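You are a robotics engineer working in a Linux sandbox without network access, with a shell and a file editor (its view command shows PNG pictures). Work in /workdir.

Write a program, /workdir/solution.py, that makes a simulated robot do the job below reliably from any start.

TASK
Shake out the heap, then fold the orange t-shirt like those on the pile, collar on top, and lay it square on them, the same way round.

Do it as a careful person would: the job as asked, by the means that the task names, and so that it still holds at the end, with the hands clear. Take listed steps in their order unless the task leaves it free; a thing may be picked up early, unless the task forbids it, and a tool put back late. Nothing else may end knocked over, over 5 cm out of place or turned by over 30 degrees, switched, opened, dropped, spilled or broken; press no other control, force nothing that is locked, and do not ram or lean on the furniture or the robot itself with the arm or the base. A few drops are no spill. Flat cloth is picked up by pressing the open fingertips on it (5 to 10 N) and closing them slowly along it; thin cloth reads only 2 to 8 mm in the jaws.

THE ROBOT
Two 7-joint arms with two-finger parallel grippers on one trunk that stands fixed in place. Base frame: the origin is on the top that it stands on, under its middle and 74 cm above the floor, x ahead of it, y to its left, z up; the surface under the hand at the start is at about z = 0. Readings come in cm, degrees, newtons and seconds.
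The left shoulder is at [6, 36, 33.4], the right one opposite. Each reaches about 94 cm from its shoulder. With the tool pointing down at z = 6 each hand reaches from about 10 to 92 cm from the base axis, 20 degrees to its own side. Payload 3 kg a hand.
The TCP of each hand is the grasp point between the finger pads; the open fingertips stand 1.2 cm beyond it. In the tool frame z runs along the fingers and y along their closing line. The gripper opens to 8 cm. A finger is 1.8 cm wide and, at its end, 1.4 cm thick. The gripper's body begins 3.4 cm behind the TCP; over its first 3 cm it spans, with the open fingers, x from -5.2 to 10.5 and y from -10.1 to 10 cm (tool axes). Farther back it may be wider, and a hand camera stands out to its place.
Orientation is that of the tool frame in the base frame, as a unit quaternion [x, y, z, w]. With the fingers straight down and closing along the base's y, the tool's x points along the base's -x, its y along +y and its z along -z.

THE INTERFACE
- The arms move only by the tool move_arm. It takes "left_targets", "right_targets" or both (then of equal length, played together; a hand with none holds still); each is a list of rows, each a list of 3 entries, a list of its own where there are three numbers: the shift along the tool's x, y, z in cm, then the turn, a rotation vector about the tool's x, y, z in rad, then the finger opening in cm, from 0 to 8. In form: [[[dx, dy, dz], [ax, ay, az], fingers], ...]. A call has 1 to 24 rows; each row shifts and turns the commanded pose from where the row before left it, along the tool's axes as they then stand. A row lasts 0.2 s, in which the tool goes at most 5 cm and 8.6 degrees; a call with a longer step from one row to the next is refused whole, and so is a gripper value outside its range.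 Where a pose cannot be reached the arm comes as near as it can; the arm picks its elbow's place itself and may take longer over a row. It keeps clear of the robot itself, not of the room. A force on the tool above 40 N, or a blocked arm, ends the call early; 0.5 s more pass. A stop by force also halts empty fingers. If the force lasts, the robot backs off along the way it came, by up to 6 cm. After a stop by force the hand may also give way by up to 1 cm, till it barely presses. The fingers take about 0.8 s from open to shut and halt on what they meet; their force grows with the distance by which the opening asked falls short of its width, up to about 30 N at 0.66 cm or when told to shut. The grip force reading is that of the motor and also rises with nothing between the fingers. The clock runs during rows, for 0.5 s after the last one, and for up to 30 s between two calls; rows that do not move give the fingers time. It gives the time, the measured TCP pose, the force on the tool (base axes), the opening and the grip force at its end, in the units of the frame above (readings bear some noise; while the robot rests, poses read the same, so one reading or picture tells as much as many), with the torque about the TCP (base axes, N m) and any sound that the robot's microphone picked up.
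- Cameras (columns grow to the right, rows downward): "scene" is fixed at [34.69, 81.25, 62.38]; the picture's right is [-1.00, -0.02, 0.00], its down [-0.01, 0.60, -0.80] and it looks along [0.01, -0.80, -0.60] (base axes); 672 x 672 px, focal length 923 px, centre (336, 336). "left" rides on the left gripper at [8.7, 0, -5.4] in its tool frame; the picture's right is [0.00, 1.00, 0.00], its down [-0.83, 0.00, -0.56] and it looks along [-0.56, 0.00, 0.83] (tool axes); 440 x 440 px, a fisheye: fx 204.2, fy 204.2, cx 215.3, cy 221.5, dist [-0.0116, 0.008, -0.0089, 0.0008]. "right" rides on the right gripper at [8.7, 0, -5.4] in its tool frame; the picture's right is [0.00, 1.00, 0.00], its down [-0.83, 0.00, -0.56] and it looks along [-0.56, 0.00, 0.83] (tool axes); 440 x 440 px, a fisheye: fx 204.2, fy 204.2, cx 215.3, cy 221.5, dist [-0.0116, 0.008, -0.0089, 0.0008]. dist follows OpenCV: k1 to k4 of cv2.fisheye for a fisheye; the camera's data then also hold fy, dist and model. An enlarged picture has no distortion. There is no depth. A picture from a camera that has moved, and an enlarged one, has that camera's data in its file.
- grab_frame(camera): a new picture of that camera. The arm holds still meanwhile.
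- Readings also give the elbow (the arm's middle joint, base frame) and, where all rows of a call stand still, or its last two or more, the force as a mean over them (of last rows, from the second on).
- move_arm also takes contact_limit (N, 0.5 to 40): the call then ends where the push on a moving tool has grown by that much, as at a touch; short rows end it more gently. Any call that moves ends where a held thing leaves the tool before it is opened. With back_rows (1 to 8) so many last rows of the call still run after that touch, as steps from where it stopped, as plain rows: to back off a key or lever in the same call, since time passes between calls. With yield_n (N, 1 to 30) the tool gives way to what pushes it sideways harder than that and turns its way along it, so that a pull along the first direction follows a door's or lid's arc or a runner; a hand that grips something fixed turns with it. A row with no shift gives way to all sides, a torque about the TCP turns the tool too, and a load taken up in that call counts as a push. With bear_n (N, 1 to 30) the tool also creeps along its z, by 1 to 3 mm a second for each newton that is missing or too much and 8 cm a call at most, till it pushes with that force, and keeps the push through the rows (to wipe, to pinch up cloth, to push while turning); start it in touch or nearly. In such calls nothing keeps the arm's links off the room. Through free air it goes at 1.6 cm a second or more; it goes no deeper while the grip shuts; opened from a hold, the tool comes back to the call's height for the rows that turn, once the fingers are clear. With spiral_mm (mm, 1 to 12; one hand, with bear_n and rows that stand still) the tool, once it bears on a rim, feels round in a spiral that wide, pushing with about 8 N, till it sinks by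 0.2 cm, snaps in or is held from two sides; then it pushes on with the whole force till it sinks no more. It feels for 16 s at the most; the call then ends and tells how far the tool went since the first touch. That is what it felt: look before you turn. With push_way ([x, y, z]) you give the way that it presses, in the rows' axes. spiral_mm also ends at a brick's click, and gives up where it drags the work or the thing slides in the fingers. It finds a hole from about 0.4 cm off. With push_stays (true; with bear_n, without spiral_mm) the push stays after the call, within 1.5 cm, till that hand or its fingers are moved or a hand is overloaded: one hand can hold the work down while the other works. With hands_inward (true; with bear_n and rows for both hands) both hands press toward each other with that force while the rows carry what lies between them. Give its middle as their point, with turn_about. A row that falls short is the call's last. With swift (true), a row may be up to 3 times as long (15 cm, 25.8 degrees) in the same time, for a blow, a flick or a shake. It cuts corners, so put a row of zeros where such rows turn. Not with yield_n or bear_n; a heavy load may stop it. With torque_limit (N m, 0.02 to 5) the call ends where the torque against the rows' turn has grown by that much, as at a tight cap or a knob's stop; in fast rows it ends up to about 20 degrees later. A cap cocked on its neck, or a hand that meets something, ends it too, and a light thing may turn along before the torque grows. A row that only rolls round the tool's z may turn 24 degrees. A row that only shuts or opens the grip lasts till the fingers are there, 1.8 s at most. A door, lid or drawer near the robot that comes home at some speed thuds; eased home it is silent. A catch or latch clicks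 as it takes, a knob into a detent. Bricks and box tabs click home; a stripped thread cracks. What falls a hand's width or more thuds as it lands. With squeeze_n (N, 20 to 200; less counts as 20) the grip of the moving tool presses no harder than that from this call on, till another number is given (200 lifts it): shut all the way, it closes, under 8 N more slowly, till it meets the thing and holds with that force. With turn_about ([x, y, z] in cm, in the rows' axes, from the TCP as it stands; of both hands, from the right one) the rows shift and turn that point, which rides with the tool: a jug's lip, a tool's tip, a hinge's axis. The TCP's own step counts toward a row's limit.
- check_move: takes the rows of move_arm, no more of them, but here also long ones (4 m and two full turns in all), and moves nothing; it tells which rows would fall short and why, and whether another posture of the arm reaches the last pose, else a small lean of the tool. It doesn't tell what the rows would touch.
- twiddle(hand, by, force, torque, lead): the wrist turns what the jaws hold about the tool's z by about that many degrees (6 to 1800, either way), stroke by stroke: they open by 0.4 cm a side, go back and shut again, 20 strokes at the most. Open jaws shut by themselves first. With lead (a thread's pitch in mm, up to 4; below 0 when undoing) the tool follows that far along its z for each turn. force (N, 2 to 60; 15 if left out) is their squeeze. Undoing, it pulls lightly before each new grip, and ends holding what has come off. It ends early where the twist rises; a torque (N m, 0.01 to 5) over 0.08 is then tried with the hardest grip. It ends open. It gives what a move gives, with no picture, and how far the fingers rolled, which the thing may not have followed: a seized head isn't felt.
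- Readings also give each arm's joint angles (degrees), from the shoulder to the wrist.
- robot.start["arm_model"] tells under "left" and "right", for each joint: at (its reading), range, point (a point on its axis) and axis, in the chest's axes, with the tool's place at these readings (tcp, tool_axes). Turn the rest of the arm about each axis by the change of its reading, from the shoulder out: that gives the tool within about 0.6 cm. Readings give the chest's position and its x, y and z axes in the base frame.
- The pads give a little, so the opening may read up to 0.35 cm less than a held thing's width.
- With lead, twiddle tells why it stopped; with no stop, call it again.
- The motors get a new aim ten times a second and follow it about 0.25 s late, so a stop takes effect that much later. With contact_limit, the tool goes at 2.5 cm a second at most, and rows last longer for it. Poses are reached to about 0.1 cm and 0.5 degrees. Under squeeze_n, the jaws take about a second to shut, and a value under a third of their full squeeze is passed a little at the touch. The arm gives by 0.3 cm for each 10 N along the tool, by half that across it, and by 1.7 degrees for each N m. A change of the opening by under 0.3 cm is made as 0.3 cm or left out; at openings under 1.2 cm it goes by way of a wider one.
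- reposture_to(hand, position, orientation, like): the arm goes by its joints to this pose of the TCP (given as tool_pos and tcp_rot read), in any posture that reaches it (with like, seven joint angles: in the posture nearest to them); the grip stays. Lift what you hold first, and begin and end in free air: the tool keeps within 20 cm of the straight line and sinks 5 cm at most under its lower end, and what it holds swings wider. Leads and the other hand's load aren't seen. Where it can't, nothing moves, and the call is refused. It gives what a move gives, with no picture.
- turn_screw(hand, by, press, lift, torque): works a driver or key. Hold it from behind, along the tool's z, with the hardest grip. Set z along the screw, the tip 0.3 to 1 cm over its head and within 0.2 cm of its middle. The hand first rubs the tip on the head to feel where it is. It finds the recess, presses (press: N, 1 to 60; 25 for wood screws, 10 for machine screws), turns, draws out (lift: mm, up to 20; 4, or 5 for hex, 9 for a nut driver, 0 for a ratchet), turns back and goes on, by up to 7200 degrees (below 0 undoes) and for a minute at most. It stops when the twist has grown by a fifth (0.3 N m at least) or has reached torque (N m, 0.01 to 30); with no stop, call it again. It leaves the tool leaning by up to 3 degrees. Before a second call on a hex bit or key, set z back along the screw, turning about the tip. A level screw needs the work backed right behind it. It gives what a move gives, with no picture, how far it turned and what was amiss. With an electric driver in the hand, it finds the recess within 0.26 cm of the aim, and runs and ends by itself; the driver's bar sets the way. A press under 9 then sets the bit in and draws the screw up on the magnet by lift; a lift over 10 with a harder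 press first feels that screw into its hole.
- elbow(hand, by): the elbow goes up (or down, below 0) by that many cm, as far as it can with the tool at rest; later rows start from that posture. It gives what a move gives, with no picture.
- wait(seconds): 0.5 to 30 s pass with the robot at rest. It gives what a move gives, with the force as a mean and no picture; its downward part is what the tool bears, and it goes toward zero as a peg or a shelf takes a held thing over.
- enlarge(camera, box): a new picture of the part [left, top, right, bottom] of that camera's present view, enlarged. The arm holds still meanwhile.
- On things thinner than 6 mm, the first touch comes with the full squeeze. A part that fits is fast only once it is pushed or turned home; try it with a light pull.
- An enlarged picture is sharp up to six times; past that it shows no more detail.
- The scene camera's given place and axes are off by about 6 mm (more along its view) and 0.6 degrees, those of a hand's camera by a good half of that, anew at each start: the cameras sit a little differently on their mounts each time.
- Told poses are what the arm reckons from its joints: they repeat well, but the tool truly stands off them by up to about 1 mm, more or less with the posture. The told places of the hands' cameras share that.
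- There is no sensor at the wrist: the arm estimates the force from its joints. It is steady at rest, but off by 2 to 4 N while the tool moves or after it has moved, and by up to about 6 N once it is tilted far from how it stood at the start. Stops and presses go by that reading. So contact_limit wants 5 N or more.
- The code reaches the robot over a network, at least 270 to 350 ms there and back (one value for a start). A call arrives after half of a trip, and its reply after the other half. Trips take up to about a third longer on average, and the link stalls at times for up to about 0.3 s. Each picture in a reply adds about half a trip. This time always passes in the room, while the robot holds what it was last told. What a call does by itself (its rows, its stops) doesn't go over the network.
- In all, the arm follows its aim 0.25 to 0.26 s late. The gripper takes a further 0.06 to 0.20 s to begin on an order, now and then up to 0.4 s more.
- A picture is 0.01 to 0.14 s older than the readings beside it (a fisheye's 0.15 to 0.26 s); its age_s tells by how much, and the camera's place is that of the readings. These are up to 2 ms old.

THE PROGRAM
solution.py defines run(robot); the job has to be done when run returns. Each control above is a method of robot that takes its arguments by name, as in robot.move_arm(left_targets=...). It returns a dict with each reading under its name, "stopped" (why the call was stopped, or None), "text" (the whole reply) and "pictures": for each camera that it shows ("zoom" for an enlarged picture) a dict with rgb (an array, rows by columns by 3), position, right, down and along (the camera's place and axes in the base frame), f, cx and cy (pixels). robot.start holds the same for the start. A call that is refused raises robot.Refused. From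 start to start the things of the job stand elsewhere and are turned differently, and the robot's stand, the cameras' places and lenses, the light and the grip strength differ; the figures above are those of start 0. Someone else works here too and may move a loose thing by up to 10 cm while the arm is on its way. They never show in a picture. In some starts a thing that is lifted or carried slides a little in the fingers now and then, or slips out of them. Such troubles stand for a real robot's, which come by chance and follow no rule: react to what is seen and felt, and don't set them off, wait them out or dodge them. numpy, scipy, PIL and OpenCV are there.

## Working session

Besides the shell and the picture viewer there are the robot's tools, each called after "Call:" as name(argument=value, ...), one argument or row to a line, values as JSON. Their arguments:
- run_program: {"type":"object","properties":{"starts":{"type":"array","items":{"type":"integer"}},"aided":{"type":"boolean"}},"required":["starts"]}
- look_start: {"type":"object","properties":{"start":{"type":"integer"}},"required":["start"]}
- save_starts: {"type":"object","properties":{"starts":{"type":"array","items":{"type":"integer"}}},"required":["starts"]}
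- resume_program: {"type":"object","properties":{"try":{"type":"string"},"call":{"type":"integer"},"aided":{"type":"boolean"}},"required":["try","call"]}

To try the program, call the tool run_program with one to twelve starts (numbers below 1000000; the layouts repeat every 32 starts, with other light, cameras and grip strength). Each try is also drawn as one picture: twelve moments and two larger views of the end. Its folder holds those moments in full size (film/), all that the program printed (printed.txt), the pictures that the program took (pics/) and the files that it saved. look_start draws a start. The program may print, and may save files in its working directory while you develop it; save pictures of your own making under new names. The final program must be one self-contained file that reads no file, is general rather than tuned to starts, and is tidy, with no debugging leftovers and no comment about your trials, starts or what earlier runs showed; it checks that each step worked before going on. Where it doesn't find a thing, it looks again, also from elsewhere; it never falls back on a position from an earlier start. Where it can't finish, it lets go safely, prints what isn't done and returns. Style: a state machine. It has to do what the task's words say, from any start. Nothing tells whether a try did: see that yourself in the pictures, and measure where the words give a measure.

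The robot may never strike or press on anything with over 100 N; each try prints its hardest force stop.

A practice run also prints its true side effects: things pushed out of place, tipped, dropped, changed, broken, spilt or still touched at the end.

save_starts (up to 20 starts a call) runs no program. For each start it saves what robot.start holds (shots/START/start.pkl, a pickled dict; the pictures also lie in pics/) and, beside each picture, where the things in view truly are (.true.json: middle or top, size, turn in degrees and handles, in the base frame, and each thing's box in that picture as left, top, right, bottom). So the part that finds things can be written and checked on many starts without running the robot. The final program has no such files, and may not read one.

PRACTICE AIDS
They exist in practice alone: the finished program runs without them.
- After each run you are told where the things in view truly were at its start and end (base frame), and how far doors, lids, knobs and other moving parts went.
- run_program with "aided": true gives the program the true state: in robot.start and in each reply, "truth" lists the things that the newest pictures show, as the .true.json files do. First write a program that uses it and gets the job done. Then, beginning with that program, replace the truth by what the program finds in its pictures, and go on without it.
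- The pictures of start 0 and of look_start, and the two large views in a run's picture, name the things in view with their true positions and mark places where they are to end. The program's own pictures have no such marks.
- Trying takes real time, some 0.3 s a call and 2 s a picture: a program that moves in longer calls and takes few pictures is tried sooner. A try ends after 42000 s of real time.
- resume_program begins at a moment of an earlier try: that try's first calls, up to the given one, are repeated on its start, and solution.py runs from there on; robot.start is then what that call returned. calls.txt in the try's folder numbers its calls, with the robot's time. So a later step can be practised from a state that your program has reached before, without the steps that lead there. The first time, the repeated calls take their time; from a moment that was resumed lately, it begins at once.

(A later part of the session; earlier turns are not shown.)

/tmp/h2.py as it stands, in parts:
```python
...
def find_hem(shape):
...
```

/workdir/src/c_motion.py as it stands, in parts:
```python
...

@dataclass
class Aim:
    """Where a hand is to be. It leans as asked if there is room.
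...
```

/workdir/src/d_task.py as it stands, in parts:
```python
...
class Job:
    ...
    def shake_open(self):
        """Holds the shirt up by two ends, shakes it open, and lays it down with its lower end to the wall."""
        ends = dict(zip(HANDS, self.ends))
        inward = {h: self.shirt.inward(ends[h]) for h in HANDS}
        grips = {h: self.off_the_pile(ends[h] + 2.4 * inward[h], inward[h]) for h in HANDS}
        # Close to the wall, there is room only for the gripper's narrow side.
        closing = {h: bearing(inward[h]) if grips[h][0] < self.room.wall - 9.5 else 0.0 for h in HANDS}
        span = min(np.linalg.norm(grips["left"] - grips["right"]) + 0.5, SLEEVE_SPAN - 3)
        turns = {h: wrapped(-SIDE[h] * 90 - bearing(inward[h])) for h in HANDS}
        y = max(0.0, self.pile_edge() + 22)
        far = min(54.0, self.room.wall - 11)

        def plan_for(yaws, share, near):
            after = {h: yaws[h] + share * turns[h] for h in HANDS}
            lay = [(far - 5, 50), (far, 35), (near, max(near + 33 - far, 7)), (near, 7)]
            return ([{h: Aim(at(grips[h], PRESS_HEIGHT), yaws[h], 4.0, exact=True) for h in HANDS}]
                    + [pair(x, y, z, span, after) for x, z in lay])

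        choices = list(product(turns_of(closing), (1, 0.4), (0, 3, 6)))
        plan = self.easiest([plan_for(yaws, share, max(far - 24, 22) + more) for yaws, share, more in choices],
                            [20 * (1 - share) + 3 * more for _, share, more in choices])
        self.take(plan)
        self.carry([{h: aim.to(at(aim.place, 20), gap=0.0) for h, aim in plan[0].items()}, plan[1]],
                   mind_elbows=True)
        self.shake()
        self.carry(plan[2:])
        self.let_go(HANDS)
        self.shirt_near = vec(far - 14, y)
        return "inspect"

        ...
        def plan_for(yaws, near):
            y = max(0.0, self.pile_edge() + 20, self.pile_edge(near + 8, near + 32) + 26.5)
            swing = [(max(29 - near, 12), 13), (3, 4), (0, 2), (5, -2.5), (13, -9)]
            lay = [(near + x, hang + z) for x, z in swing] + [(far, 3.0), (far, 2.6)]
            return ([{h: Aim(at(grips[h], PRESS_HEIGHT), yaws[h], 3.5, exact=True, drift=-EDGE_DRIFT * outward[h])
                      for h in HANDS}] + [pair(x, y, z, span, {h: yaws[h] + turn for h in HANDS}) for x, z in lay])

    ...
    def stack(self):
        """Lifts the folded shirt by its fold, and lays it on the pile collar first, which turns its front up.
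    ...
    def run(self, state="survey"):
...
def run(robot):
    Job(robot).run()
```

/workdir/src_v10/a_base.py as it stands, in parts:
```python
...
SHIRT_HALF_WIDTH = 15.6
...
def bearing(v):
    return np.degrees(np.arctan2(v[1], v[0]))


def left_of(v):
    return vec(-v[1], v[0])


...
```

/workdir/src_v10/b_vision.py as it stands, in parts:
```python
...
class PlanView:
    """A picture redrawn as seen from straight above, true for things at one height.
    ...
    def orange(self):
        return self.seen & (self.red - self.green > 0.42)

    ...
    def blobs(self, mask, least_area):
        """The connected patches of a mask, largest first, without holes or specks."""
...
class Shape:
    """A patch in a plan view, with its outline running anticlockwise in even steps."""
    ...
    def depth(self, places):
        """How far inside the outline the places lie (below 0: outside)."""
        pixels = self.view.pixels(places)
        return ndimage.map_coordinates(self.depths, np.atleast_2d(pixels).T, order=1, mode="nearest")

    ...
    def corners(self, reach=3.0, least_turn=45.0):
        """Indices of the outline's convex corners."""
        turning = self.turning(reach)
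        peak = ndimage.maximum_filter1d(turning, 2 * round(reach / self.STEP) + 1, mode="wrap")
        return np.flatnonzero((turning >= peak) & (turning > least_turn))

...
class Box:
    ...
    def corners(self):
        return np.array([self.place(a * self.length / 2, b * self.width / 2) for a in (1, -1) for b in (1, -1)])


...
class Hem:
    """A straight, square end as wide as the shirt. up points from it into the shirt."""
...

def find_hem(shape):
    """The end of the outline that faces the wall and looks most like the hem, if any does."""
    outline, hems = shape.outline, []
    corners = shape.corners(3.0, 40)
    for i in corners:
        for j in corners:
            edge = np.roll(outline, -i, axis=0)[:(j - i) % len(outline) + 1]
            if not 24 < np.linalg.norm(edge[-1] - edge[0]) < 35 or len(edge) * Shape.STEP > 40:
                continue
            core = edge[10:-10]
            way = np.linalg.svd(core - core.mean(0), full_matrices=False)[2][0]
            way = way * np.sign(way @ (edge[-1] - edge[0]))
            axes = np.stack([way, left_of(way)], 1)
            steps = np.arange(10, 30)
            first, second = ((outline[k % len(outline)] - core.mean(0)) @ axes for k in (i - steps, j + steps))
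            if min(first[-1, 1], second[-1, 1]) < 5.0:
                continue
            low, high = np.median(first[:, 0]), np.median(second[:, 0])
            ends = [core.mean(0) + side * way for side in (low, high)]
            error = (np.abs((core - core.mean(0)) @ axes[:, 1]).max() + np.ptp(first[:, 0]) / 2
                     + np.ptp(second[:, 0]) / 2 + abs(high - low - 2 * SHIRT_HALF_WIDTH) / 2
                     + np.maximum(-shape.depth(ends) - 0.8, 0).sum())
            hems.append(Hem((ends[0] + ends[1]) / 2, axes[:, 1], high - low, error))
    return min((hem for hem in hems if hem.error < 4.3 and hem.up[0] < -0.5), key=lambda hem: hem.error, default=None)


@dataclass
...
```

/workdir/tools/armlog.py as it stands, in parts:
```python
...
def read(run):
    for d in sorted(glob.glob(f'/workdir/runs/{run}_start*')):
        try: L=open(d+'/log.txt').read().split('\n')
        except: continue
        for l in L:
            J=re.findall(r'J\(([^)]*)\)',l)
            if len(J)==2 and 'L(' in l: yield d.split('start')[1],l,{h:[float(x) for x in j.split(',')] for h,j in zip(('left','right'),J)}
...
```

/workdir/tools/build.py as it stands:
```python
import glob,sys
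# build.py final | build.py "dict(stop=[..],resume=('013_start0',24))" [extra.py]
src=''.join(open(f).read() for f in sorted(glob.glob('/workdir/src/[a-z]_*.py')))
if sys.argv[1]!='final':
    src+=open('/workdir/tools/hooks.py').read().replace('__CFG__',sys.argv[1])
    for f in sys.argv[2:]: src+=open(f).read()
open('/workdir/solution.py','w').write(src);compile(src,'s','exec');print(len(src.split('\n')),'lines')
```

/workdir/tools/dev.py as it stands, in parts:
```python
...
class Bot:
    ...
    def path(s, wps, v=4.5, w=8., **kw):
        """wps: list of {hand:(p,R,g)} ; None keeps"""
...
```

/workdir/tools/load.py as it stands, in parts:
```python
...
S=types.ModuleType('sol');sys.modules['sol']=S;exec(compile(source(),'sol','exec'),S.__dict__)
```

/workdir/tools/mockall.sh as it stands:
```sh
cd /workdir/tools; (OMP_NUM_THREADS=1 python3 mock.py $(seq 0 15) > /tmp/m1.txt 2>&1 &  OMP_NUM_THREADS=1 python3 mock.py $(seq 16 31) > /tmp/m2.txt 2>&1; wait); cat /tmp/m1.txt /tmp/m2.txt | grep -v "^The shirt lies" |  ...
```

```bash
cd /workdir && cat > /tmp/e3.py <<'EOF'
import sys
sys.path.insert(0,'/workdir/tools'); from sub import *
s=open(B).read()
a=s.index('def find_hem(shape):'); b=s.index('@dataclass\nclass Spread')
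s=s[:a]+'''def find_hem(shape):
    """The end of the outline that faces the wall and looks most like the hem, if any does."""
    outline, hems = shape.outline, []
    for (i, j), covered in product(permutations(shape.corners(3.0, 40), 2), (False, True)):
        edge = np.roll(outline, -i, axis=0)[:(j - i) % len(outline) + 1]
        if not 24 < np.linalg.norm(edge[-1] - edge[0]) < 35 or len(edge) * Shape.STEP > 40:
            continue
        core = edge[10:-10]
        middle = core.mean(0)
        way = np.linalg.svd(core - middle, full_matrices=False)[2][0]
        way = way * np.sign(way @ (edge[-1] - edge[0]))
        axes = np.stack([way, left_of(way)], 1)
        # At the nearer corner, the rest of the shirt may cover all but a short piece of the side.
        runs = [np.arange(6, 15) if covered and nearer else np.arange(10, 30) for nearer in (way[0] > 0, way[0] < 0)]
        sides = [(outline[k % len(outline)] - middle) @ axes for k in (i - runs[0], j + runs[1])]
        if any(side[-1, 1] < 0.7 * Shape.STEP * run[-1] for side, run in zip(sides, runs)):
            continue
        low, high = (np.median(side[:, 0]) for side in sides)
        ends = middle + np.outer([low, high], way)
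        error = (np.abs((core - middle) @ axes[:, 1]).max() + sum(np.ptp(side[:, 0]) for side in sides) / 2
                 + abs(high - low - 2 * SHIRT_HALF_WIDTH) / 2 + np.maximum(-shape.depth(ends) - 0.8, 0).sum() + covered)
        hems.append(Hem(ends.mean(0), axes[:, 1], high - low, error))
    return min((hem for hem in hems if hem.error < 5.2 and hem.up[0] < -0.5), key=lambda hem: hem.error, default=None)


'''+s[b:]
open(B,'w').write(s)
EOF
python3 /tmp/e3.py; awk 'length>120{print FILENAME": "FNR}' src/*.py; python3 tools/build.py final; cat tools/load.py; python3 - <<'EOF'
import sys,pickle,numpy as np
sys.path.insert(0,'/workdir/tools')
from load import S
I=pickle.load(open('/workdir/tools/op.pkl','rb'))
for it in I:
    if it['hist'][-1]!='shake_open': continue
    v=S.PlanView(it['pic'],0.6,(2,it['wall']-0.5,-60,52),it['colour'])
    sh=v.blobs(v.orange(),220)[0]
    h=S.find_hem(sh)
    far=min(54,it['wall']-11)
    print(it['start'],it['call'],'w%.0f'%it['wall'],h and 'e%.1f dx %.1f skew %.0f'%(h.error,h.middle[0]-far,S.bearing(-h.up)),end=' | ')
EOF
```

```text
1484 lines
import glob,types,sys
sys.path.insert(0,'/workdir/tools')
def source(): return ''.join(open(f).read() for f in sorted(glob.glob('/workdir/src/[a-z]_*.py')))
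S=types.ModuleType('sol');sys.modules['sol']=S;exec(compile(source(),'sol','exec'),S.__dict__)
448 36 w64 e1.0 dx -3.5 skew 6 | 450 36 w66 e2.2 dx 0.1 skew -6 | 451 35 w74 e2.0 dx -4.0 skew 12 | 452 35 w70 None | 452 47 w70 e1.2 dx 0.0 skew -2 | 455 33 w65 e1.4 dx -3.2 skew 11 | 457 35 w55 e1.0 dx 1.0 skew -3 | 458 37 w60 e0.7 dx -0.2 skew -4 | 460 35 w75 e1.2 dx 0.3 skew -4 | 462 35 w75 e0.8 dx 1.1 skew -2 | 467 34 w65 e3.4 dx -8.2 skew 13 | 470 37 w76 e0.8 dx 1.4 skew -5 | 477 35 w49 e1.1 dx 0.4 skew -1 | 480 34 w65 e0.9 dx 0.5 skew -2 | 483 34 w75 e0.5 dx 0.4 skew -4 | 484 35 w69 e1.0 dx 0.7 skew -2 | 490 36 w60 e1.8 dx -10.5 skew 18 | 491 36 w50 e0.9 dx 0.3 skew -4 | 491 106 w50 None | 491 119 w50 e3.8 dx -2.6 skew -15 | 492 37 w76 None | 492 49 w76 e0.7 dx 0.3 skew -3 | 496 35 w70 None | 496 47 w70 e0.9 dx -0.6 skew -4 | 497 37 w64 e0.8 dx 0.4 skew -1 | 498 33 w54 e0.8 dx 0.0 skew -2 | 502 34 w75 None | 502 46 w75 e1.1 dx -0.6 skew -9 | 509 35 w49 e2.1 dx -1.0 skew 5 | 510 35 w55 e1.4 dx -5.3 skew 11 | 510 52 w55 e2.2 dx -5.4 skew 13 | 512 34 w65 e1.1 dx -6.2 skew 12 | 513 38 w65 e2.4 dx -11.0 skew 16 | 514 33 w65 None | 514 45 w65 e1.1 dx -0.6 skew -3 | 515 36 w74 e0.7 dx 1.1 skew -4 | 516 35 w70 e1.1 dx -3.4 skew 11 | 517 33 w65 e0.8 dx 0.4 skew -3 | 518 34 w75 e1.1 dx 1.8 skew -0 | 519 35 w66 e0.7 dx 0.9 skew -3 | 520 33 w70 e0.5 dx 2.0 skew -2 | 521 36 w55 e0.8 dx 1.2 skew -3 | 522 35 w60 e1.8 dx -2.2 skew 8 | 523 35 w51 e1.8 dx -0.7 skew 3 | 524 40 w75 e1.1 dx 0.7 skew -6 | 525 50 w65 e1.1 dx 1.1 skew 0 | 526 43 w74 e3.1 dx -11.9 skew 15 | 527 40 w76 e0.6 dx 1.1 skew -6 | 528 40 w70 e1.0 dx 0.4 skew -4 | 529 35 w64 None | 529 47 w64 e0.9 dx -1.6 skew -8 | 530 40 w54 e1.8 dx -5.5 skew 15 | 533 41 w65 e0.8 dx -0.8 skew 3 | 534 49 w75 e1.5 dx -5.4 skew 15 | 541 40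 w50 None | 541 57 w50 e5.1 dx 0.4 skew -8 | 541 76 w50 None | 541 109 w50 None | 541 124 w50 e1.3 dx 2.9 skew -2 | 542 39 w55 e4.3 dx -11.2 skew 19 | 542 42 w55 e4.3 dx -11.1 skew 19 | 542 58 w55 None | 542 73 w55 None | 542 91 w55 None | 555 39 w49 e1.0 dx -2.0 skew 6 | 
```

```bash
cd /workdir && cat > /tmp/e4.py <<'EOF'
import sys
sys.path.insert(0,'/workdir/tools'); from sub import *
sub(D,"far = min(54.0, self.room.wall - 11)","far = min(54.0, self.room.wall - 9)")
sub(D,"plan_for(yaws, share, max(far - 24, 22) + more)","plan_for(yaws, share, max(far - 24, 22) + more)")
EOF
python3 /tmp/e4.py; python3 tools/build.py final; for a in "031_start541 25" "031_start555 25" "031_start542 26" "031_start530 25"; do set -- $a; c=$(grep -m1 "== shake_open" runs/$1/notes.txt | awk '{print $4}'); echo $1 $c; python3 tools/replan.py $1 $c | cut -c1-200; done
```

```text
1484 lines
031_start541 25
shake_open
   l [36.1 24.3 13. ] cam 73 lean [10.  0.] g 4.0 n 19 | r [ 31.9 -17.1  13. ] cam -106 lean [10.  5.] g 4.0 n 19 
   l [36.1 23.9  2.6] cam 73 lean [  0. -10.] g 4.0 n 5 | r [ 32.1 -16.8   2.6] cam -106 lean [ 5. 10.] g 4.0 n 5 
   l [36.1 23.9  2.6] cam 73 lean [  0. -10.] g 4.0 n 7 | r [ 32.1 -16.8   2.6] cam -106 lean [ 5. 10.] g 4.0 n 7 {'bear_n': 8.709948236589705}
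   l [36.1 23.9  3.1] cam 73 lean [  0. -10.] g 0.0 n 8 | r [ 32.1 -16.8   3.1] cam -106 lean [ 5. 10.] g 0.0 n 8 {'bear_n': 8.709948236589705}
   l [36.1 23.9  4.3] cam 73 lean [  0. -10.] g 0.0 n 1 | r [ 32.1 -16.8   4.3] cam -106 lean [ 5. 10.] g 0.0 n 1 
   l [36.2 21.1 50. ] cam 90 lean [0. 0.] g 0.0 n 11 | r [ 36.2 -21.1  50. ] cam -90 lean [-0.  0.] g 0.0 n 11 
   l [36.2 21.1 50. ] cam 90 lean [0. 0.] g 0.0 n 8 | r [ 36.2 -21.1  50. ] cam -90 lean [-0.  0.] g 0.0 n 8 {'swift': True}
   l [22.  21.1  7. ] cam 84 lean [ 25. -25.] g 0.0 n 17 | r [ 22.  -21.1   7. ] cam -84 lean [25. 25.] g 0.0 n 17 
   l [23.8 21.1 10.7] cam 84 lean [ 25. -25.] g 3.0 n 7 | r [ 23.8 -21.1  10.7] cam -84 lean [25. 25.] g 3.0 n 7 
   l [23.8 21.1 16.7] cam 84 lean [ 25. -25.] g 3.0 n 2 | r [ 23.8 -21.1  16.7] cam -84 lean [25. 25.] g 3.0 n 2 
inspect
031_start555 25
shake_open
   l [29.6 23.1 13. ] cam 70 lean [25. -5.] g 4.0 n 21 | r [ 29.5 -17.5  13. ] cam -92 lean [15.  5.] g 4.0 n 21 
   l [29.8 23.4  2.5] cam 70 lean [ 5. 10.] g 4.0 n 6 | r [ 29.5 -17.    2.5] cam -92 lean [ 0. 15.] g 4.0 n 6 
   l [29.8 23.4  2.5] cam 70 lean [ 5. 10.] g 4.0 n 7 | r [ 29.5 -17.    2.5] cam -92 lean [ 0. 15.] g 4.0 n 7 {'bear_n': 7.24693326287058}
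   l [29.8 23.4  3. ] cam 70 lean [ 5. 10.] g 0.0 n 8 | r [ 29.5 -17.    3. ] cam -92 lean [ 0. 15.] g 0.0 n 8 {'bear_n': 7.24693326287058}
   l [29.8 23.4  4.2] cam 70 lean [ 5. 10.] g 0.0 n 1 | r [ 29.5 -17.    4.2] cam -92 lean [ 0. 15.] g 0.0 n 1 
   l [35.  20.6 50. ] cam 90 lean [ 5. -0.] g 0.0 n 13 | r [ 35.  -20.6  50. ] cam -90 lean [-0. -0.] g 0.0 n 13 
   l [35.  20.6 50. ] cam 90 lean [ 5. -0.] g 0.0 n 8 | r [ 35.  -20.6  50. ] cam -90 lean [-0. -0.] g 0.0 n 8 {'swift': True}
   l [22.  20.6  7. ] cam 84 lean [ 25. -25.] g 0.0 n 18 | r [ 22.  -20.6   7. ] cam -84 lean [25. 25.] g 0.0 n 18 
   l [23.8 20.6 10.7] cam 84 lean [ 25. -25.] g 3.0 n 7 | r [ 23.8 -20.6  10.7] cam -84 lean [25. 25.] g 3.0 n 7 
   l [23.8 20.6 16.7] cam 84 lean [ 25. -25.] g 3.0 n 2 | r [ 23.8 -20.6  16.7] cam -84 lean [25. 25.] g 3.0 n 2 
inspect
031_start542 25
shake_open
   l [31.9 35.  13. ] cam 82 lean [25. -0.] g 4.0 n 19 | r [35.5 -5.  13. ] cam -95 lean [ 0. -0.] g 4.0 n 19 
   l [31.9 35.5  2.6] cam 81 lean [-0. 15.] g 4.0 n 6 | r [35.5 -4.7  2.5] cam -95 lean [-0. 10.] g 4.0 n 6 
   l [31.9 35.5  2.6] cam 81 lean [-0. 15.] g 4.0 n 7 | r [35.5 -4.7  2.5] cam -95 lean [-0. 10.] g 4.0 n 7 {'bear_n': 7.246933262870581}
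   l [31.9 35.5  3.1] cam 81 lean [-0. 15.] g 0.0 n 8 | r [35.5 -4.7  3. ] cam -95 lean [-0. 10.] g 0.0 n 8 {'bear_n': 7.246933262870581}
   l [31.9 35.5  4.3] cam 81 lean [-0. 15.] g 0.0 n 1 | r [35.5 -4.7  4.2] cam -95 lean [-0. 10.] g 0.0 n 1 
   l [41.  29.7 50. ] cam 90 lean [ 5. -0.] g 0.0 n 13 | r [ 41.  -10.9  50. ] cam -90 lean [ 0. -0.] g 0.0 n 13 
   l [41.  29.7 50. ] cam 90 lean [ 5. -0.] g 0.0 n 8 | r [ 41.  -10.9  50. ] cam -90 lean [ 0. -0.] g 0.0 n 8 {'swift': True}
   l [22.  29.7  7. ] cam 86 lean [ 45. -10.] g 0.0 n 21 | r [ 22.  -10.9   7. ] cam -89 lean [ 5. 15.] g 0.0 n 21 
   l [25.2 29.7 10.1] cam 86 lean [ 45. -10.] g 3.0 n 7 | r [ 22.4 -10.9  11.3] cam -89 lean [ 5. 15.] g 3.0 n 7 
   l [25.2 29.7 16.1] cam 86 lean [ 45. -10.] g 3.0 n 2 | r [ 22.4 -10.9  17.3] cam -89 lean [ 5. 15.] g 3.0 n 2 
inspect
031_start530 26
shake_open
   l [29.4 26.3 13. ] cam 120 lean [ 25. -10.] g 4.0 n 17 | r [ 35.1 -13.1  13. ] cam -94 lean [ 5. -0.] g 4.0 n 17 
   l [29.7 25.8  2.5] cam 123 lean [ 10. -15.] g 4.0 n 6 | r [ 35.1 -12.7   2.5] cam -94 lean [-0. 10.] g 4.0 n 6 
   l [29.7 25.8  2.5] cam 123 lean [ 10. -15.] g 4.0 n 7 | r [ 35.1 -12.7   2.5] cam -94 lean [-0. 10.] g 4.0 n 7 {'bear_n': 7.604152048164626}
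   l [29.7 25.8  3. ] cam 123 lean [ 10. -15.] g 0.0 n 8 | r [ 35.1 -12.7   3. ] cam -94 lean [-0. 10.] g 0.0 n 8 {'bear_n': 7.604152048164626}
   l [29.7 25.8  4.2] cam 123 lean [ 10. -15.] g 0.0 n 1 | r [ 35.1 -12.7   4.2] cam -94 lean [-0. 10.] g 0.0 n 1 
   l [40.3 22.1 50. ] cam 90 lean [0. 0.] g 0.0 n 13 | r [ 40.3 -18.2  50. ] cam -90 lean [-0. -0.] g 0.0 n 13 
   l [40.3 22.1 50. ] cam 90 lean [0. 0.] g 0.0 n 8 | r [ 40.3 -18.2  50. ] cam -90 lean [-0. -0.] g 0.0 n 8 {'swift': True}
   l [22.  22.1  7. ] cam 85 lean [ 30. -20.] g 0.0 n 17 | r [ 22.  -18.2   7. ] cam -85 lean [25. 20.] g 0.0 n 17 
   l [24.2 22.1 10.6] cam 85 lean [ 30. -20.] g 3.0 n 7 | r [ 23.9 -18.2  10.8] cam -85 lean [25. 20.] g 3.0 n 7 
   l [24.2 22.1 16.6] cam 85 lean [ 30. -20.] g 3.0 n 2 | r [ 23.9 -18.2  16.8] cam -85 lean [25. 20.] g 3.0 n 2 
inspect
```

```bash
cd /workdir && grep "^\(8[4-9]\|9[0-9]\|10[0-9]\|11[0-6]\) " runs/031_start555/log.txt | cut -c1-230
```

```text
85 fold_side move_arm t=206.2 n=14 L(41.9,15.2,13.1) g3.51 F(-1.2,1.2,0.2) J(118,-12,-94,157,-8,19,32) R(18.3,18.8,12.9) g3.47 F(-0.2,-0.3,-1.8) J(68,19,12,129,113,14,-32)  
86 fold_side reposture_to t=207.7 n=0 L(41.9,15.2,13.1) g3.51 F(-1.2,1.2,0.3) J(118,-11,-94,157,-8,19,32) R(18.3,18.8,12.9) g3.47 F(0.8,0.7,-1.0) J(78,19,2,130,112,17,-30)  
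87 fold_side move_arm t=209.7 n=3 L(41.5,13.7,14.8) g3.82 F(-0.8,0.3,-1.1) J(108,-16,-84,157,-8,18,32) R(19.5,14.8,14.9) g3.78 F(-0.5,1.7,-2.0) J(72,11,1,138,99,29,-19)  
88 fold_side move_arm t=211.3 n=3 L(40.2,8.9,20.2) g4.84 F(-1.1,0.1,-0.3) J(100,-17,-66,150,-8,36,41) R(23.2,3.2,20.2) g4.8 F(-1.2,1.2,-2.3) J(65,-10,-2,155,54,30,16)  
89 fold_side reposture_to t=214.3 n=0 L(40.2,8.9,20.2) g4.84 F(0.2,-0.1,-0.9) J(36,-7,0,149,18,37,22) R(23.3,3.1,20.2) g4.8 F(-1.5,1.1,-2.4) J(65,-11,-2,155,54,30,16)  
90 fold_side move_arm t=217.3 n=10 L(36.0,-6.9,38.1) g8.0 F(-0.1,1.1,-0.3) J(41,-3,11,113,8,76,50) R(36.0,-36.1,38.1) g8.0 F(-1.3,-0.6,-0.2) J(26,-44,-23,147,-9,85,12)  
91 fold_side reposture_to t=219.2 n=0 L(36.0,-6.9,38.1) g8.0 F(-0.2,1.2,-0.3) J(41,-3,11,113,8,75,50) R(36.0,-36.1,38.1) g8.0 F(-0.5,0.1,0.3) J(-2,-41,-1,147,4,84,-4)  
92 fold_side move_arm t=226.3 n=15 L(42.0,15.1,12.9) g3.51 F(-0.9,0.6,-0.9) J(118,-17,-97,156,-22,20,41) R(18.3,18.9,13.0) g3.47 F(-0.8,-0.7,-2.5) J(58,20,22,128,113,11,-35)  
93 fold_side reposture_to t=228.1 n=0 L(42.0,15.1,12.9) g3.51 F(-0.9,0.6,-0.9) J(118,-17,-97,156,-22,20,41) R(18.4,18.9,13.0) g3.47 F(0.4,1.4,-3.7) J(80,18,-1,130,112,18,-28)  
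94 fold_side move_arm t=230.1 n=3 L(41.4,13.7,14.8) g3.78 F(-1.0,0.8,-1.7) J(110,-21,-88,157,-21,20,42) R(19.5,14.9,14.8) g3.78 F(-0.2,2.2,-2.4) J(74,12,-2,138,100,30,-20)  
95 fold_side move_arm t=231.9 n=3 L(40.2,8.9,20.1) g4.8 F(0.1,0.3,0.3) J(106,-22,-73,149,-17,37,48) R(23.3,3.2,20.1) g4.8 F(-0.2,1.8,-1.0) J(67,-10,-4,156,54,29,16)  
96 fold_side reposture_to t=235.0 n=0 L(40.2,8.9,20.1) g4.8 F(0.5,0.1,-0.4) J(39,-7,-3,149,17,37,23) R(23.3,3.2,20.1) g4.8 F(-0.3,1.9,-0.9) J(67,-10,-4,156,54,29,16)  
97 fold_side move_arm t=238.1 n=10 L(35.9,-7.0,38.0) g8.0 F(-0.8,0.5,-1.1) J(44,-2,9,113,8,75,50) R(36.0,-36.0,38.0) g8.0 F(-0.1,1.4,-2.2) J(25,-44,-22,147,-9,84,11)  
98 fold_side reposture_to t=240.1 n=0 L(35.9,-7.0,38.0) g8.0 F(-1.1,0.3,-1.0) J(44,-2,9,113,8,75,50) R(36.1,-35.9,38.0) g8.0 F(-0.9,-0.1,-1.0) J(-2,-40,-1,147,4,84,-3)  
99 fold_side move_arm t=247.1 n=15 L(41.9,15.1,12.9) g3.51 F(-0.9,0.9,-0.7) J(118,-16,-97,156,-19,20,39) R(18.2,18.8,13.0) g3.47 F(0.7,0.0,0.0) J(56,21,24,128,114,10,-36)  
100 fold_side reposture_to t=248.9 n=0 L(41.9,15.1,12.9) g3.51 F(-0.9,0.9,-0.6) J(118,-16,-97,156,-19,20,39) R(18.2,18.9,12.9) g3.47 F(-0.5,-0.7,-1.7) J(80,19,-0,130,112,17,-28)  
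101 inspect_sides move_arm t=251.0 n=3 L(40.6,12.9,17.0) g4.21 F(-0.9,1.4,-1.7) J(99,-18,-73,156,-20,26,46) R(21.0,11.4,16.8) g4.17 F(-1.0,1.2,-1.4) J(74,4,-2,144,89,24,-10)  
102 inspect_sides reposture_to t=253.3 n=0 L(40.7,12.9,17.0) g4.21 F(-1.1,0.6,-0.5) J(63,-8,-31,156,10,25,24) R(21.0,11.4,16.8) g4.17 F(-1.2,1.0,-1.6) J(74,4,-2,144,89,24,-10)  
103 inspect_sides reposture_to t=255.3 n=0 L(40.7,12.9,17.1) g4.21 F(-0.7,0.6,-0.6) J(34,-7,-1,156,18,26,18) R(21.0,11.4,16.8) g4.17 F(-1.2,0.8,-1.6) J(74,4,-2,144,89,24,-10)  
104 inspect_sides move_arm t=258.4 n=11 L(33.9,-0.1,38.1) g8.0 F(-0.5,0.1,-1.9) J(38,-14,11,125,10,75,45) R(35.8,-29.2,37.7) g7.96 F(-2.5,-0.3,-1.2) J(29,-46,-16,150,-5,78,19)  
105 inspect_sides reposture_to t=260.1 n=0 L(34.0,-0.1,38.1) g8.0 F(-0.4,0.1,-1.8) J(38,-14,11,126,10,75,45) R(35.9,-29.1,37.7) g7.96 F(-0.4,0.1,-0.5) J(10,-44,-1,150,6,78,8)  
108 fold_side move_arm t=269.4 n=24 L(39.8,11.0,20.0) g4.6 F(-0.3,0.3,-0.5) J(31,-8,4,149,8,42,30) R(23.2,5.4,20.0) g4.56 F(-3.8,-1.2,-0.9) J(18,-13,50,156,-47,15,-17)  
109 fold_side reposture_to t=271.8 n=0 L(39.8,11.0,20.0) g4.6 F(-0.4,0.2,-0.6) J(31,-8,4,149,8,42,30) R(23.2,5.4,20.1) g4.56 F(-2.2,-0.5,-0.1) J(64,-8,4,154,-62,22,-7)  
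110 fold_side move_arm t=274.6 n=9 L(41.9,15.3,13.0) g3.47 F(-0.5,0.1,-0.3) J(27,1,2,154,-0,25,31) R(18.3,18.8,13.0) g3.47 F(-0.9,0.4,1.1) J(69,18,6,131,-93,18,-19)  
111 fold_side move_arm t=277.6 n=9 L(41.8,15.2,2.5) g3.47 F(-0.6,-0.1,-1.0) J(34,21,-4,149,-11,13,42) R(17.8,18.9,3.1) g3.47 F(-0.9,-1.8,-0.6) J(52,38,26,117,-40,39,-74)  [('right hand out of reach, approached as far as the arm ca
112 fold_side move_arm t=279.9 n=7 L(41.9,15.2,1.6) g3.47 F(-0.8,0.4,5.8) J(34,23,-4,149,-11,12,42) R(18.0,18.9,1.5) g3.43 F(-0.7,-0.9,5.7) J(53,40,25,117,-41,37,-72)  
113 fold_side move_arm t=282.4 n=8 L(41.9,13.7,1.5) g0.23 F(-0.5,1.9,2.9) J(36,23,-4,147,-11,13,44) R(18.1,17.2,1.6) g0.23 F(-0.6,1.2,2.5) J(52,38,25,120,-42,36,-72)  
114 fold_side move_arm t=287.3 n=16 L(42.0,4.6,2.5) g0.23 F(0.4,0.2,-1.0) J(20,29,20,133,-36,31,72) R(18.4,2.2,2.5) g0.23 F(-2.8,0.2,0.7) J(51,22,16,147,-74,20,-43)  
115 fold_side move_arm t=294.8 n=7 L(42.1,3.9,6.9) g2.96 F(0.7,-0.1,-0.6) J(17,23,24,134,-30,36,67) R(17.3,2.2,6.8) g3.0 F(-1.6,-1.0,1.4) J(48,12,22,152,-60,21,-54)  
116 fold_side move_arm t=296.9 n=2 L(42.1,3.9,12.9) g2.96 F(0.3,-0.4,-0.1) J(14,14,28,135,-21,41,60) R(17.2,2.2,12.8) g3.0 F(-0.9,-0.5,-1.7) J(43,-2,26,162,-37,8,-76)  
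```

```bash
cd /workdir && cp -r src src_v11 && bash tools/mockall.sh 200 | tail -40; python3 tools/build.py final; python3 -m pyflakes solution.py 2>&1 | head
```

```text
0 wall 65 ['stack', 'check'] 16 N 30 T 7.0 top 13,2 L 43  rl lr g40.9 END rows 601 calls 95 cpu 13 | _hem.pin.l(0,30) _hem.pin.r(0,-25) tack.pin.l(10,25) tack.pin.r(10,-35)
1 wall 65 ['stack', 'check'] 16 N 30 T 7.0 top 13,0 L 43  rl lr g40.9 END rows 601 calls 95 cpu 13 | _hem.pin.l(0,30) _hem.pin.r(0,-25) tack.pin.l(10,25) tack.pin.r(10,-35)
2 wall 65 ['stack', 'check'] 16 N 30 T 7.0 top 13,0 L 43  rl lr g40.9 END rows 605 calls 95 cpu 13 | hang.pin.l(10,-20) _hem.pin.l(0,30) _hem.pin.r(0,-25) tack.pin.l(10,25) tack.pin.r(10,-35)
3 wall 75 ['stack', 'check'] 16 N 30 T 13.5 top 20,2 L 43  rl lr g41.1 END rows 610 calls 96 cpu 13 | _hem.pin.l(0,30) _hem.pin.r(5,-25) tack.pin.l(10,25) tack.pin.r(10,-30)
4 wall 70 ['stack', 'check'] 16 N 30 T 11.0 top 18,1 L 43  rl lr g40.9 END rows 600 calls 95 cpu 13 | _hem.pin.l(0,30) _hem.pin.r(0,-25) tack.pin.l(10,25) tack.pin.r(10,-30)
5 wall 65 ['stack', 'check'] 16 N 30 T 7.0 top 13,0 L 43  rl lr g40.8 END rows 605 calls 95 cpu 13 | _hem.pin.l(0,30) _hem.pin.r(0,-25) tack.pin.l(10,25) tack.pin.r(10,-35)
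6 wall 75 ['stack', 'check'] 16 N 30 T 13.5 top 20,0 L 43  rl lr g41.1 END rows 612 calls 95 cpu 13 | _hem.pin.l(0,30) _hem.pin.r(5,-25) tack.pin.l(10,25) tack.pin.r(10,-30)
7 wall 65 ['stack', 'check'] 16 N 30 T 7.0 top 13,4 L 43  rl lr g41.1 END rows 616 calls 95 cpu 13 | _hem.pin.l(0,25) _hem.pin.r(0,-30) tack.pin.l(10,25) tack.pin.r(10,-35)
8 wall 70 ['stack', 'check'] 16 N 30 T 11.0 top 18,4 L 43  rl lr g40.8 END rows 596 calls 95 cpu 12 | _hem.pin.l(0,30) _hem.pin.r(0,-25) tack.pin.l(10,25) tack.pin.r(10,-30)
9 wall 55 ['stack', 'check'] 18 N 22 T 7.0 top 11,0 L 34  rl lr draw10@34 g31.8 END rows 662 calls 106 cpu 17 | w_in.pin.r(10,-25) _hem.pin.l(0,35) tack.pin.l(10,20) tack.pin.r(10,-35)
10 wall 60 ['stack', 'check'] 18 N 27 T 7.0 top 11,2 L 39  rl lr draw5@35 g36.3 END rows 655 calls 106 cpu 15 | w_in.pin.r(15,-25) _hem.pin.l(0,25) _hem.pin.r(0,-35) tack.pin.l(10,20) tack.pin.r(10,-3
11 wall 50 ['stack', 'check'] 18 N 22 T 7.0 top 7,0 L 32  rl lr draw11@32 g30.4 END rows 778 calls 112 cpu 17 | hang.pin.l(10,-20) w_in.pin.r(10,-25) _hem.pin.r(5,-35) tack.pin.r(15,-35)
12 wall 75 ['stack', 'check'] 16 N 30 T 13.5 top 20,0 L 43  rl lr g40.9 END rows 613 calls 95 cpu 13 | _hem.pin.l(0,25) _hem.pin.r(0,-30) tack.pin.l(10,25) tack.pin.r(10,-30)
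13 wall 65 ['stack', 'check'] 16 N 30 T 7.0 top 13,2 L 43  rl lr g40.8 END rows 594 calls 95 cpu 13 | _hem.pin.l(0,30) _hem.pin.r(0,-25) tack.pin.l(10,25) tack.pin.r(10,-35)
14 wall 75 ['stack', 'check'] 16 N 30 T 13.5 top 20,12 L 43  rl rl g40.8 END rows 656 calls 97 cpu 13 | _hem.pin.l(0,25) _hem.pin.r(0,-25) tack.pin.l(10,25) tack.pin.r(10,-20)
15 wall 75 ['stack', 'check'] 16 N 30 T 13.5 top 20,0 L 43  rl lr g41.1 END rows 607 calls 95 cpu 13 | _hem.pin.l(0,30) _hem.pin.r(5,-25) tack.pin.l(10,25) tack.pin.r(10,-30)
16 wall 70 ['stack', 'check'] 16 N 30 T 11.0 top 18,13 L 43  rl rl g40.9 END rows 663 calls 98 cpu 14 | _hem.pin.l(0,30) tack.pin.l(10,25) tack.pin.r(10,-20)
17 wall 65 ['stack', 'check'] 16 N 30 T 7.0 top 13,0 L 43  rl lr g40.9 END rows 612 calls 97 cpu 13 | _hem.pin.l(0,30) _hem.pin.r(0,-25) tack.pin.l(10,25) tack.pin.r(10,-35)
18 wall 55 ['stack', 'check'] 18 N 22 T 7.0 top 11,7 L 34  rl lr draw10@34 g31.8 END rows 718 calls 108 cpu 18 | w_in.pin.l(10,20) _hem.pin.l(0,35) tack.pin.l(10,25) tack.pin.r(15,-35)
19 wall 65 ['stack', 'check'] 16 N 30 T 7.0 top 13,0 L 43  rl lr g40.8 END rows 603 calls 96 cpu 13 | _hem.pin.l(0,30) _hem.pin.r(0,-25) tack.pin.l(10,25) tack.pin.r(10,-35)
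20 wall 65 ['stack', 'check'] 16 N 30 T 7.0 top 13,0 L 43  rl lr g40.8 END rows 605 calls 95 cpu 13 | _hem.pin.l(0,30) _hem.pin.r(0,-25) tack.pin.l(10,25) tack.pin.r(10,-35)
21 wall 65 ['stack', 'check'] 16 N 30 T 7.0 top 13,4 L 43  rl lr g40.8 END rows 600 calls 95 cpu 13 | _hem.pin.l(0,30) _hem.pin.r(0,-25) tack.pin.l(10,25) tack.pin.r(10,-35)
22 wall 75 ['stack', 'check'] 16 N 30 T 13.5 top 20,0 L 43  rl lr g40.9 END rows 610 calls 96 cpu 14 | _hem.pin.l(0,25) _hem.pin.r(0,-30) tack.pin.l(10,25) tack.pin.r(10,-30)
23 wall 75 ['stack', 'check'] 16 N 30 T 13.5 top 20,0 L 43  rl lr g40.8 END rows 611 calls 95 cpu 13 | _hem.pin.l(0,25) _hem.pin.r(0,-30) tack.pin.l(10,25) tack.pin.r(10,-30)
24 wall 75 ['stack', 'check'] 16 N 30 T 13.5 top 20,3 L 43  rl lr g40.8 END rows 617 calls 95 cpu 12 | _hem.pin.l(0,30) _hem.pin.r(0,-25) tack.pin.l(10,25) tack.pin.r(10,-30)
25 wall 65 ['stack', 'check'] 16 N 30 T 7.0 top 13,1 L 43  rl lr g40.8 END rows 604 calls 95 cpu 13 | _hem.pin.l(0,30) _hem.pin.r(0,-25) tack.pin.l(10,25) tack.pin.r(10,-35)
26 wall 65 ['stack', 'check'] 16 N 30 T 7.0 top 13,0 L 43  rl lr g40.8 END rows 611 calls 95 cpu 13 | _hem.pin.l(0,30) _hem.pin.r(0,-25) tack.pin.l(10,25) tack.pin.r(10,-35)
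27 wall 75 ['stack', 'check'] 16 N 30 T 13.5 top 20,0 L 43  rl lr g41.0 END rows 605 calls 95 cpu 13 | _hem.pin.l(0,30) _hem.pin.r(5,-25) tack.pin.l(10,25) tack.pin.r(10,-30)
28 wall 75 ['stack', 'check'] 16 N 30 T 13.5 top 20,3 L 43  rl lr g40.8 END rows 613 calls 95 cpu 13 | _hem.pin.l(0,25) _hem.pin.r(0,-30) tack.pin.l(10,25) tack.pin.r(10,-30)
29 wall 50 ['stack', 'check'] 18 N 22 T 7.0 top 7,0 L 32  rl lr draw11@32 g30.4 END rows 775 calls 111 cpu 18 | w_in.pin.r(10,-25) _hem.pin.l(5,35) tack.pin.r(15,-35)
30 wall 55 ['stack', 'check'] 18 N 22 T 8.5 top 11,15 L 34  rl rl draw10@34 g31.9 END rows 771 calls 110 cpu 18 | _hem.pin.l(0,25) _hem.pin.r(5,-30) tack.pin.l(15,25) tack.pin.r(10,-20)
31 wall 75 ['stack', 'check'] 16 N 30 T 13.5 top 20,4 L 43  rl lr g40.9 END rows 609 calls 95 cpu 13 | _hem.pin.l(0,30) _hem.pin.r(0,-25) tack.pin.l(10,25) tack.pin.r(10,-30)
1484 lines
python3.13: No module named pyflakes
```

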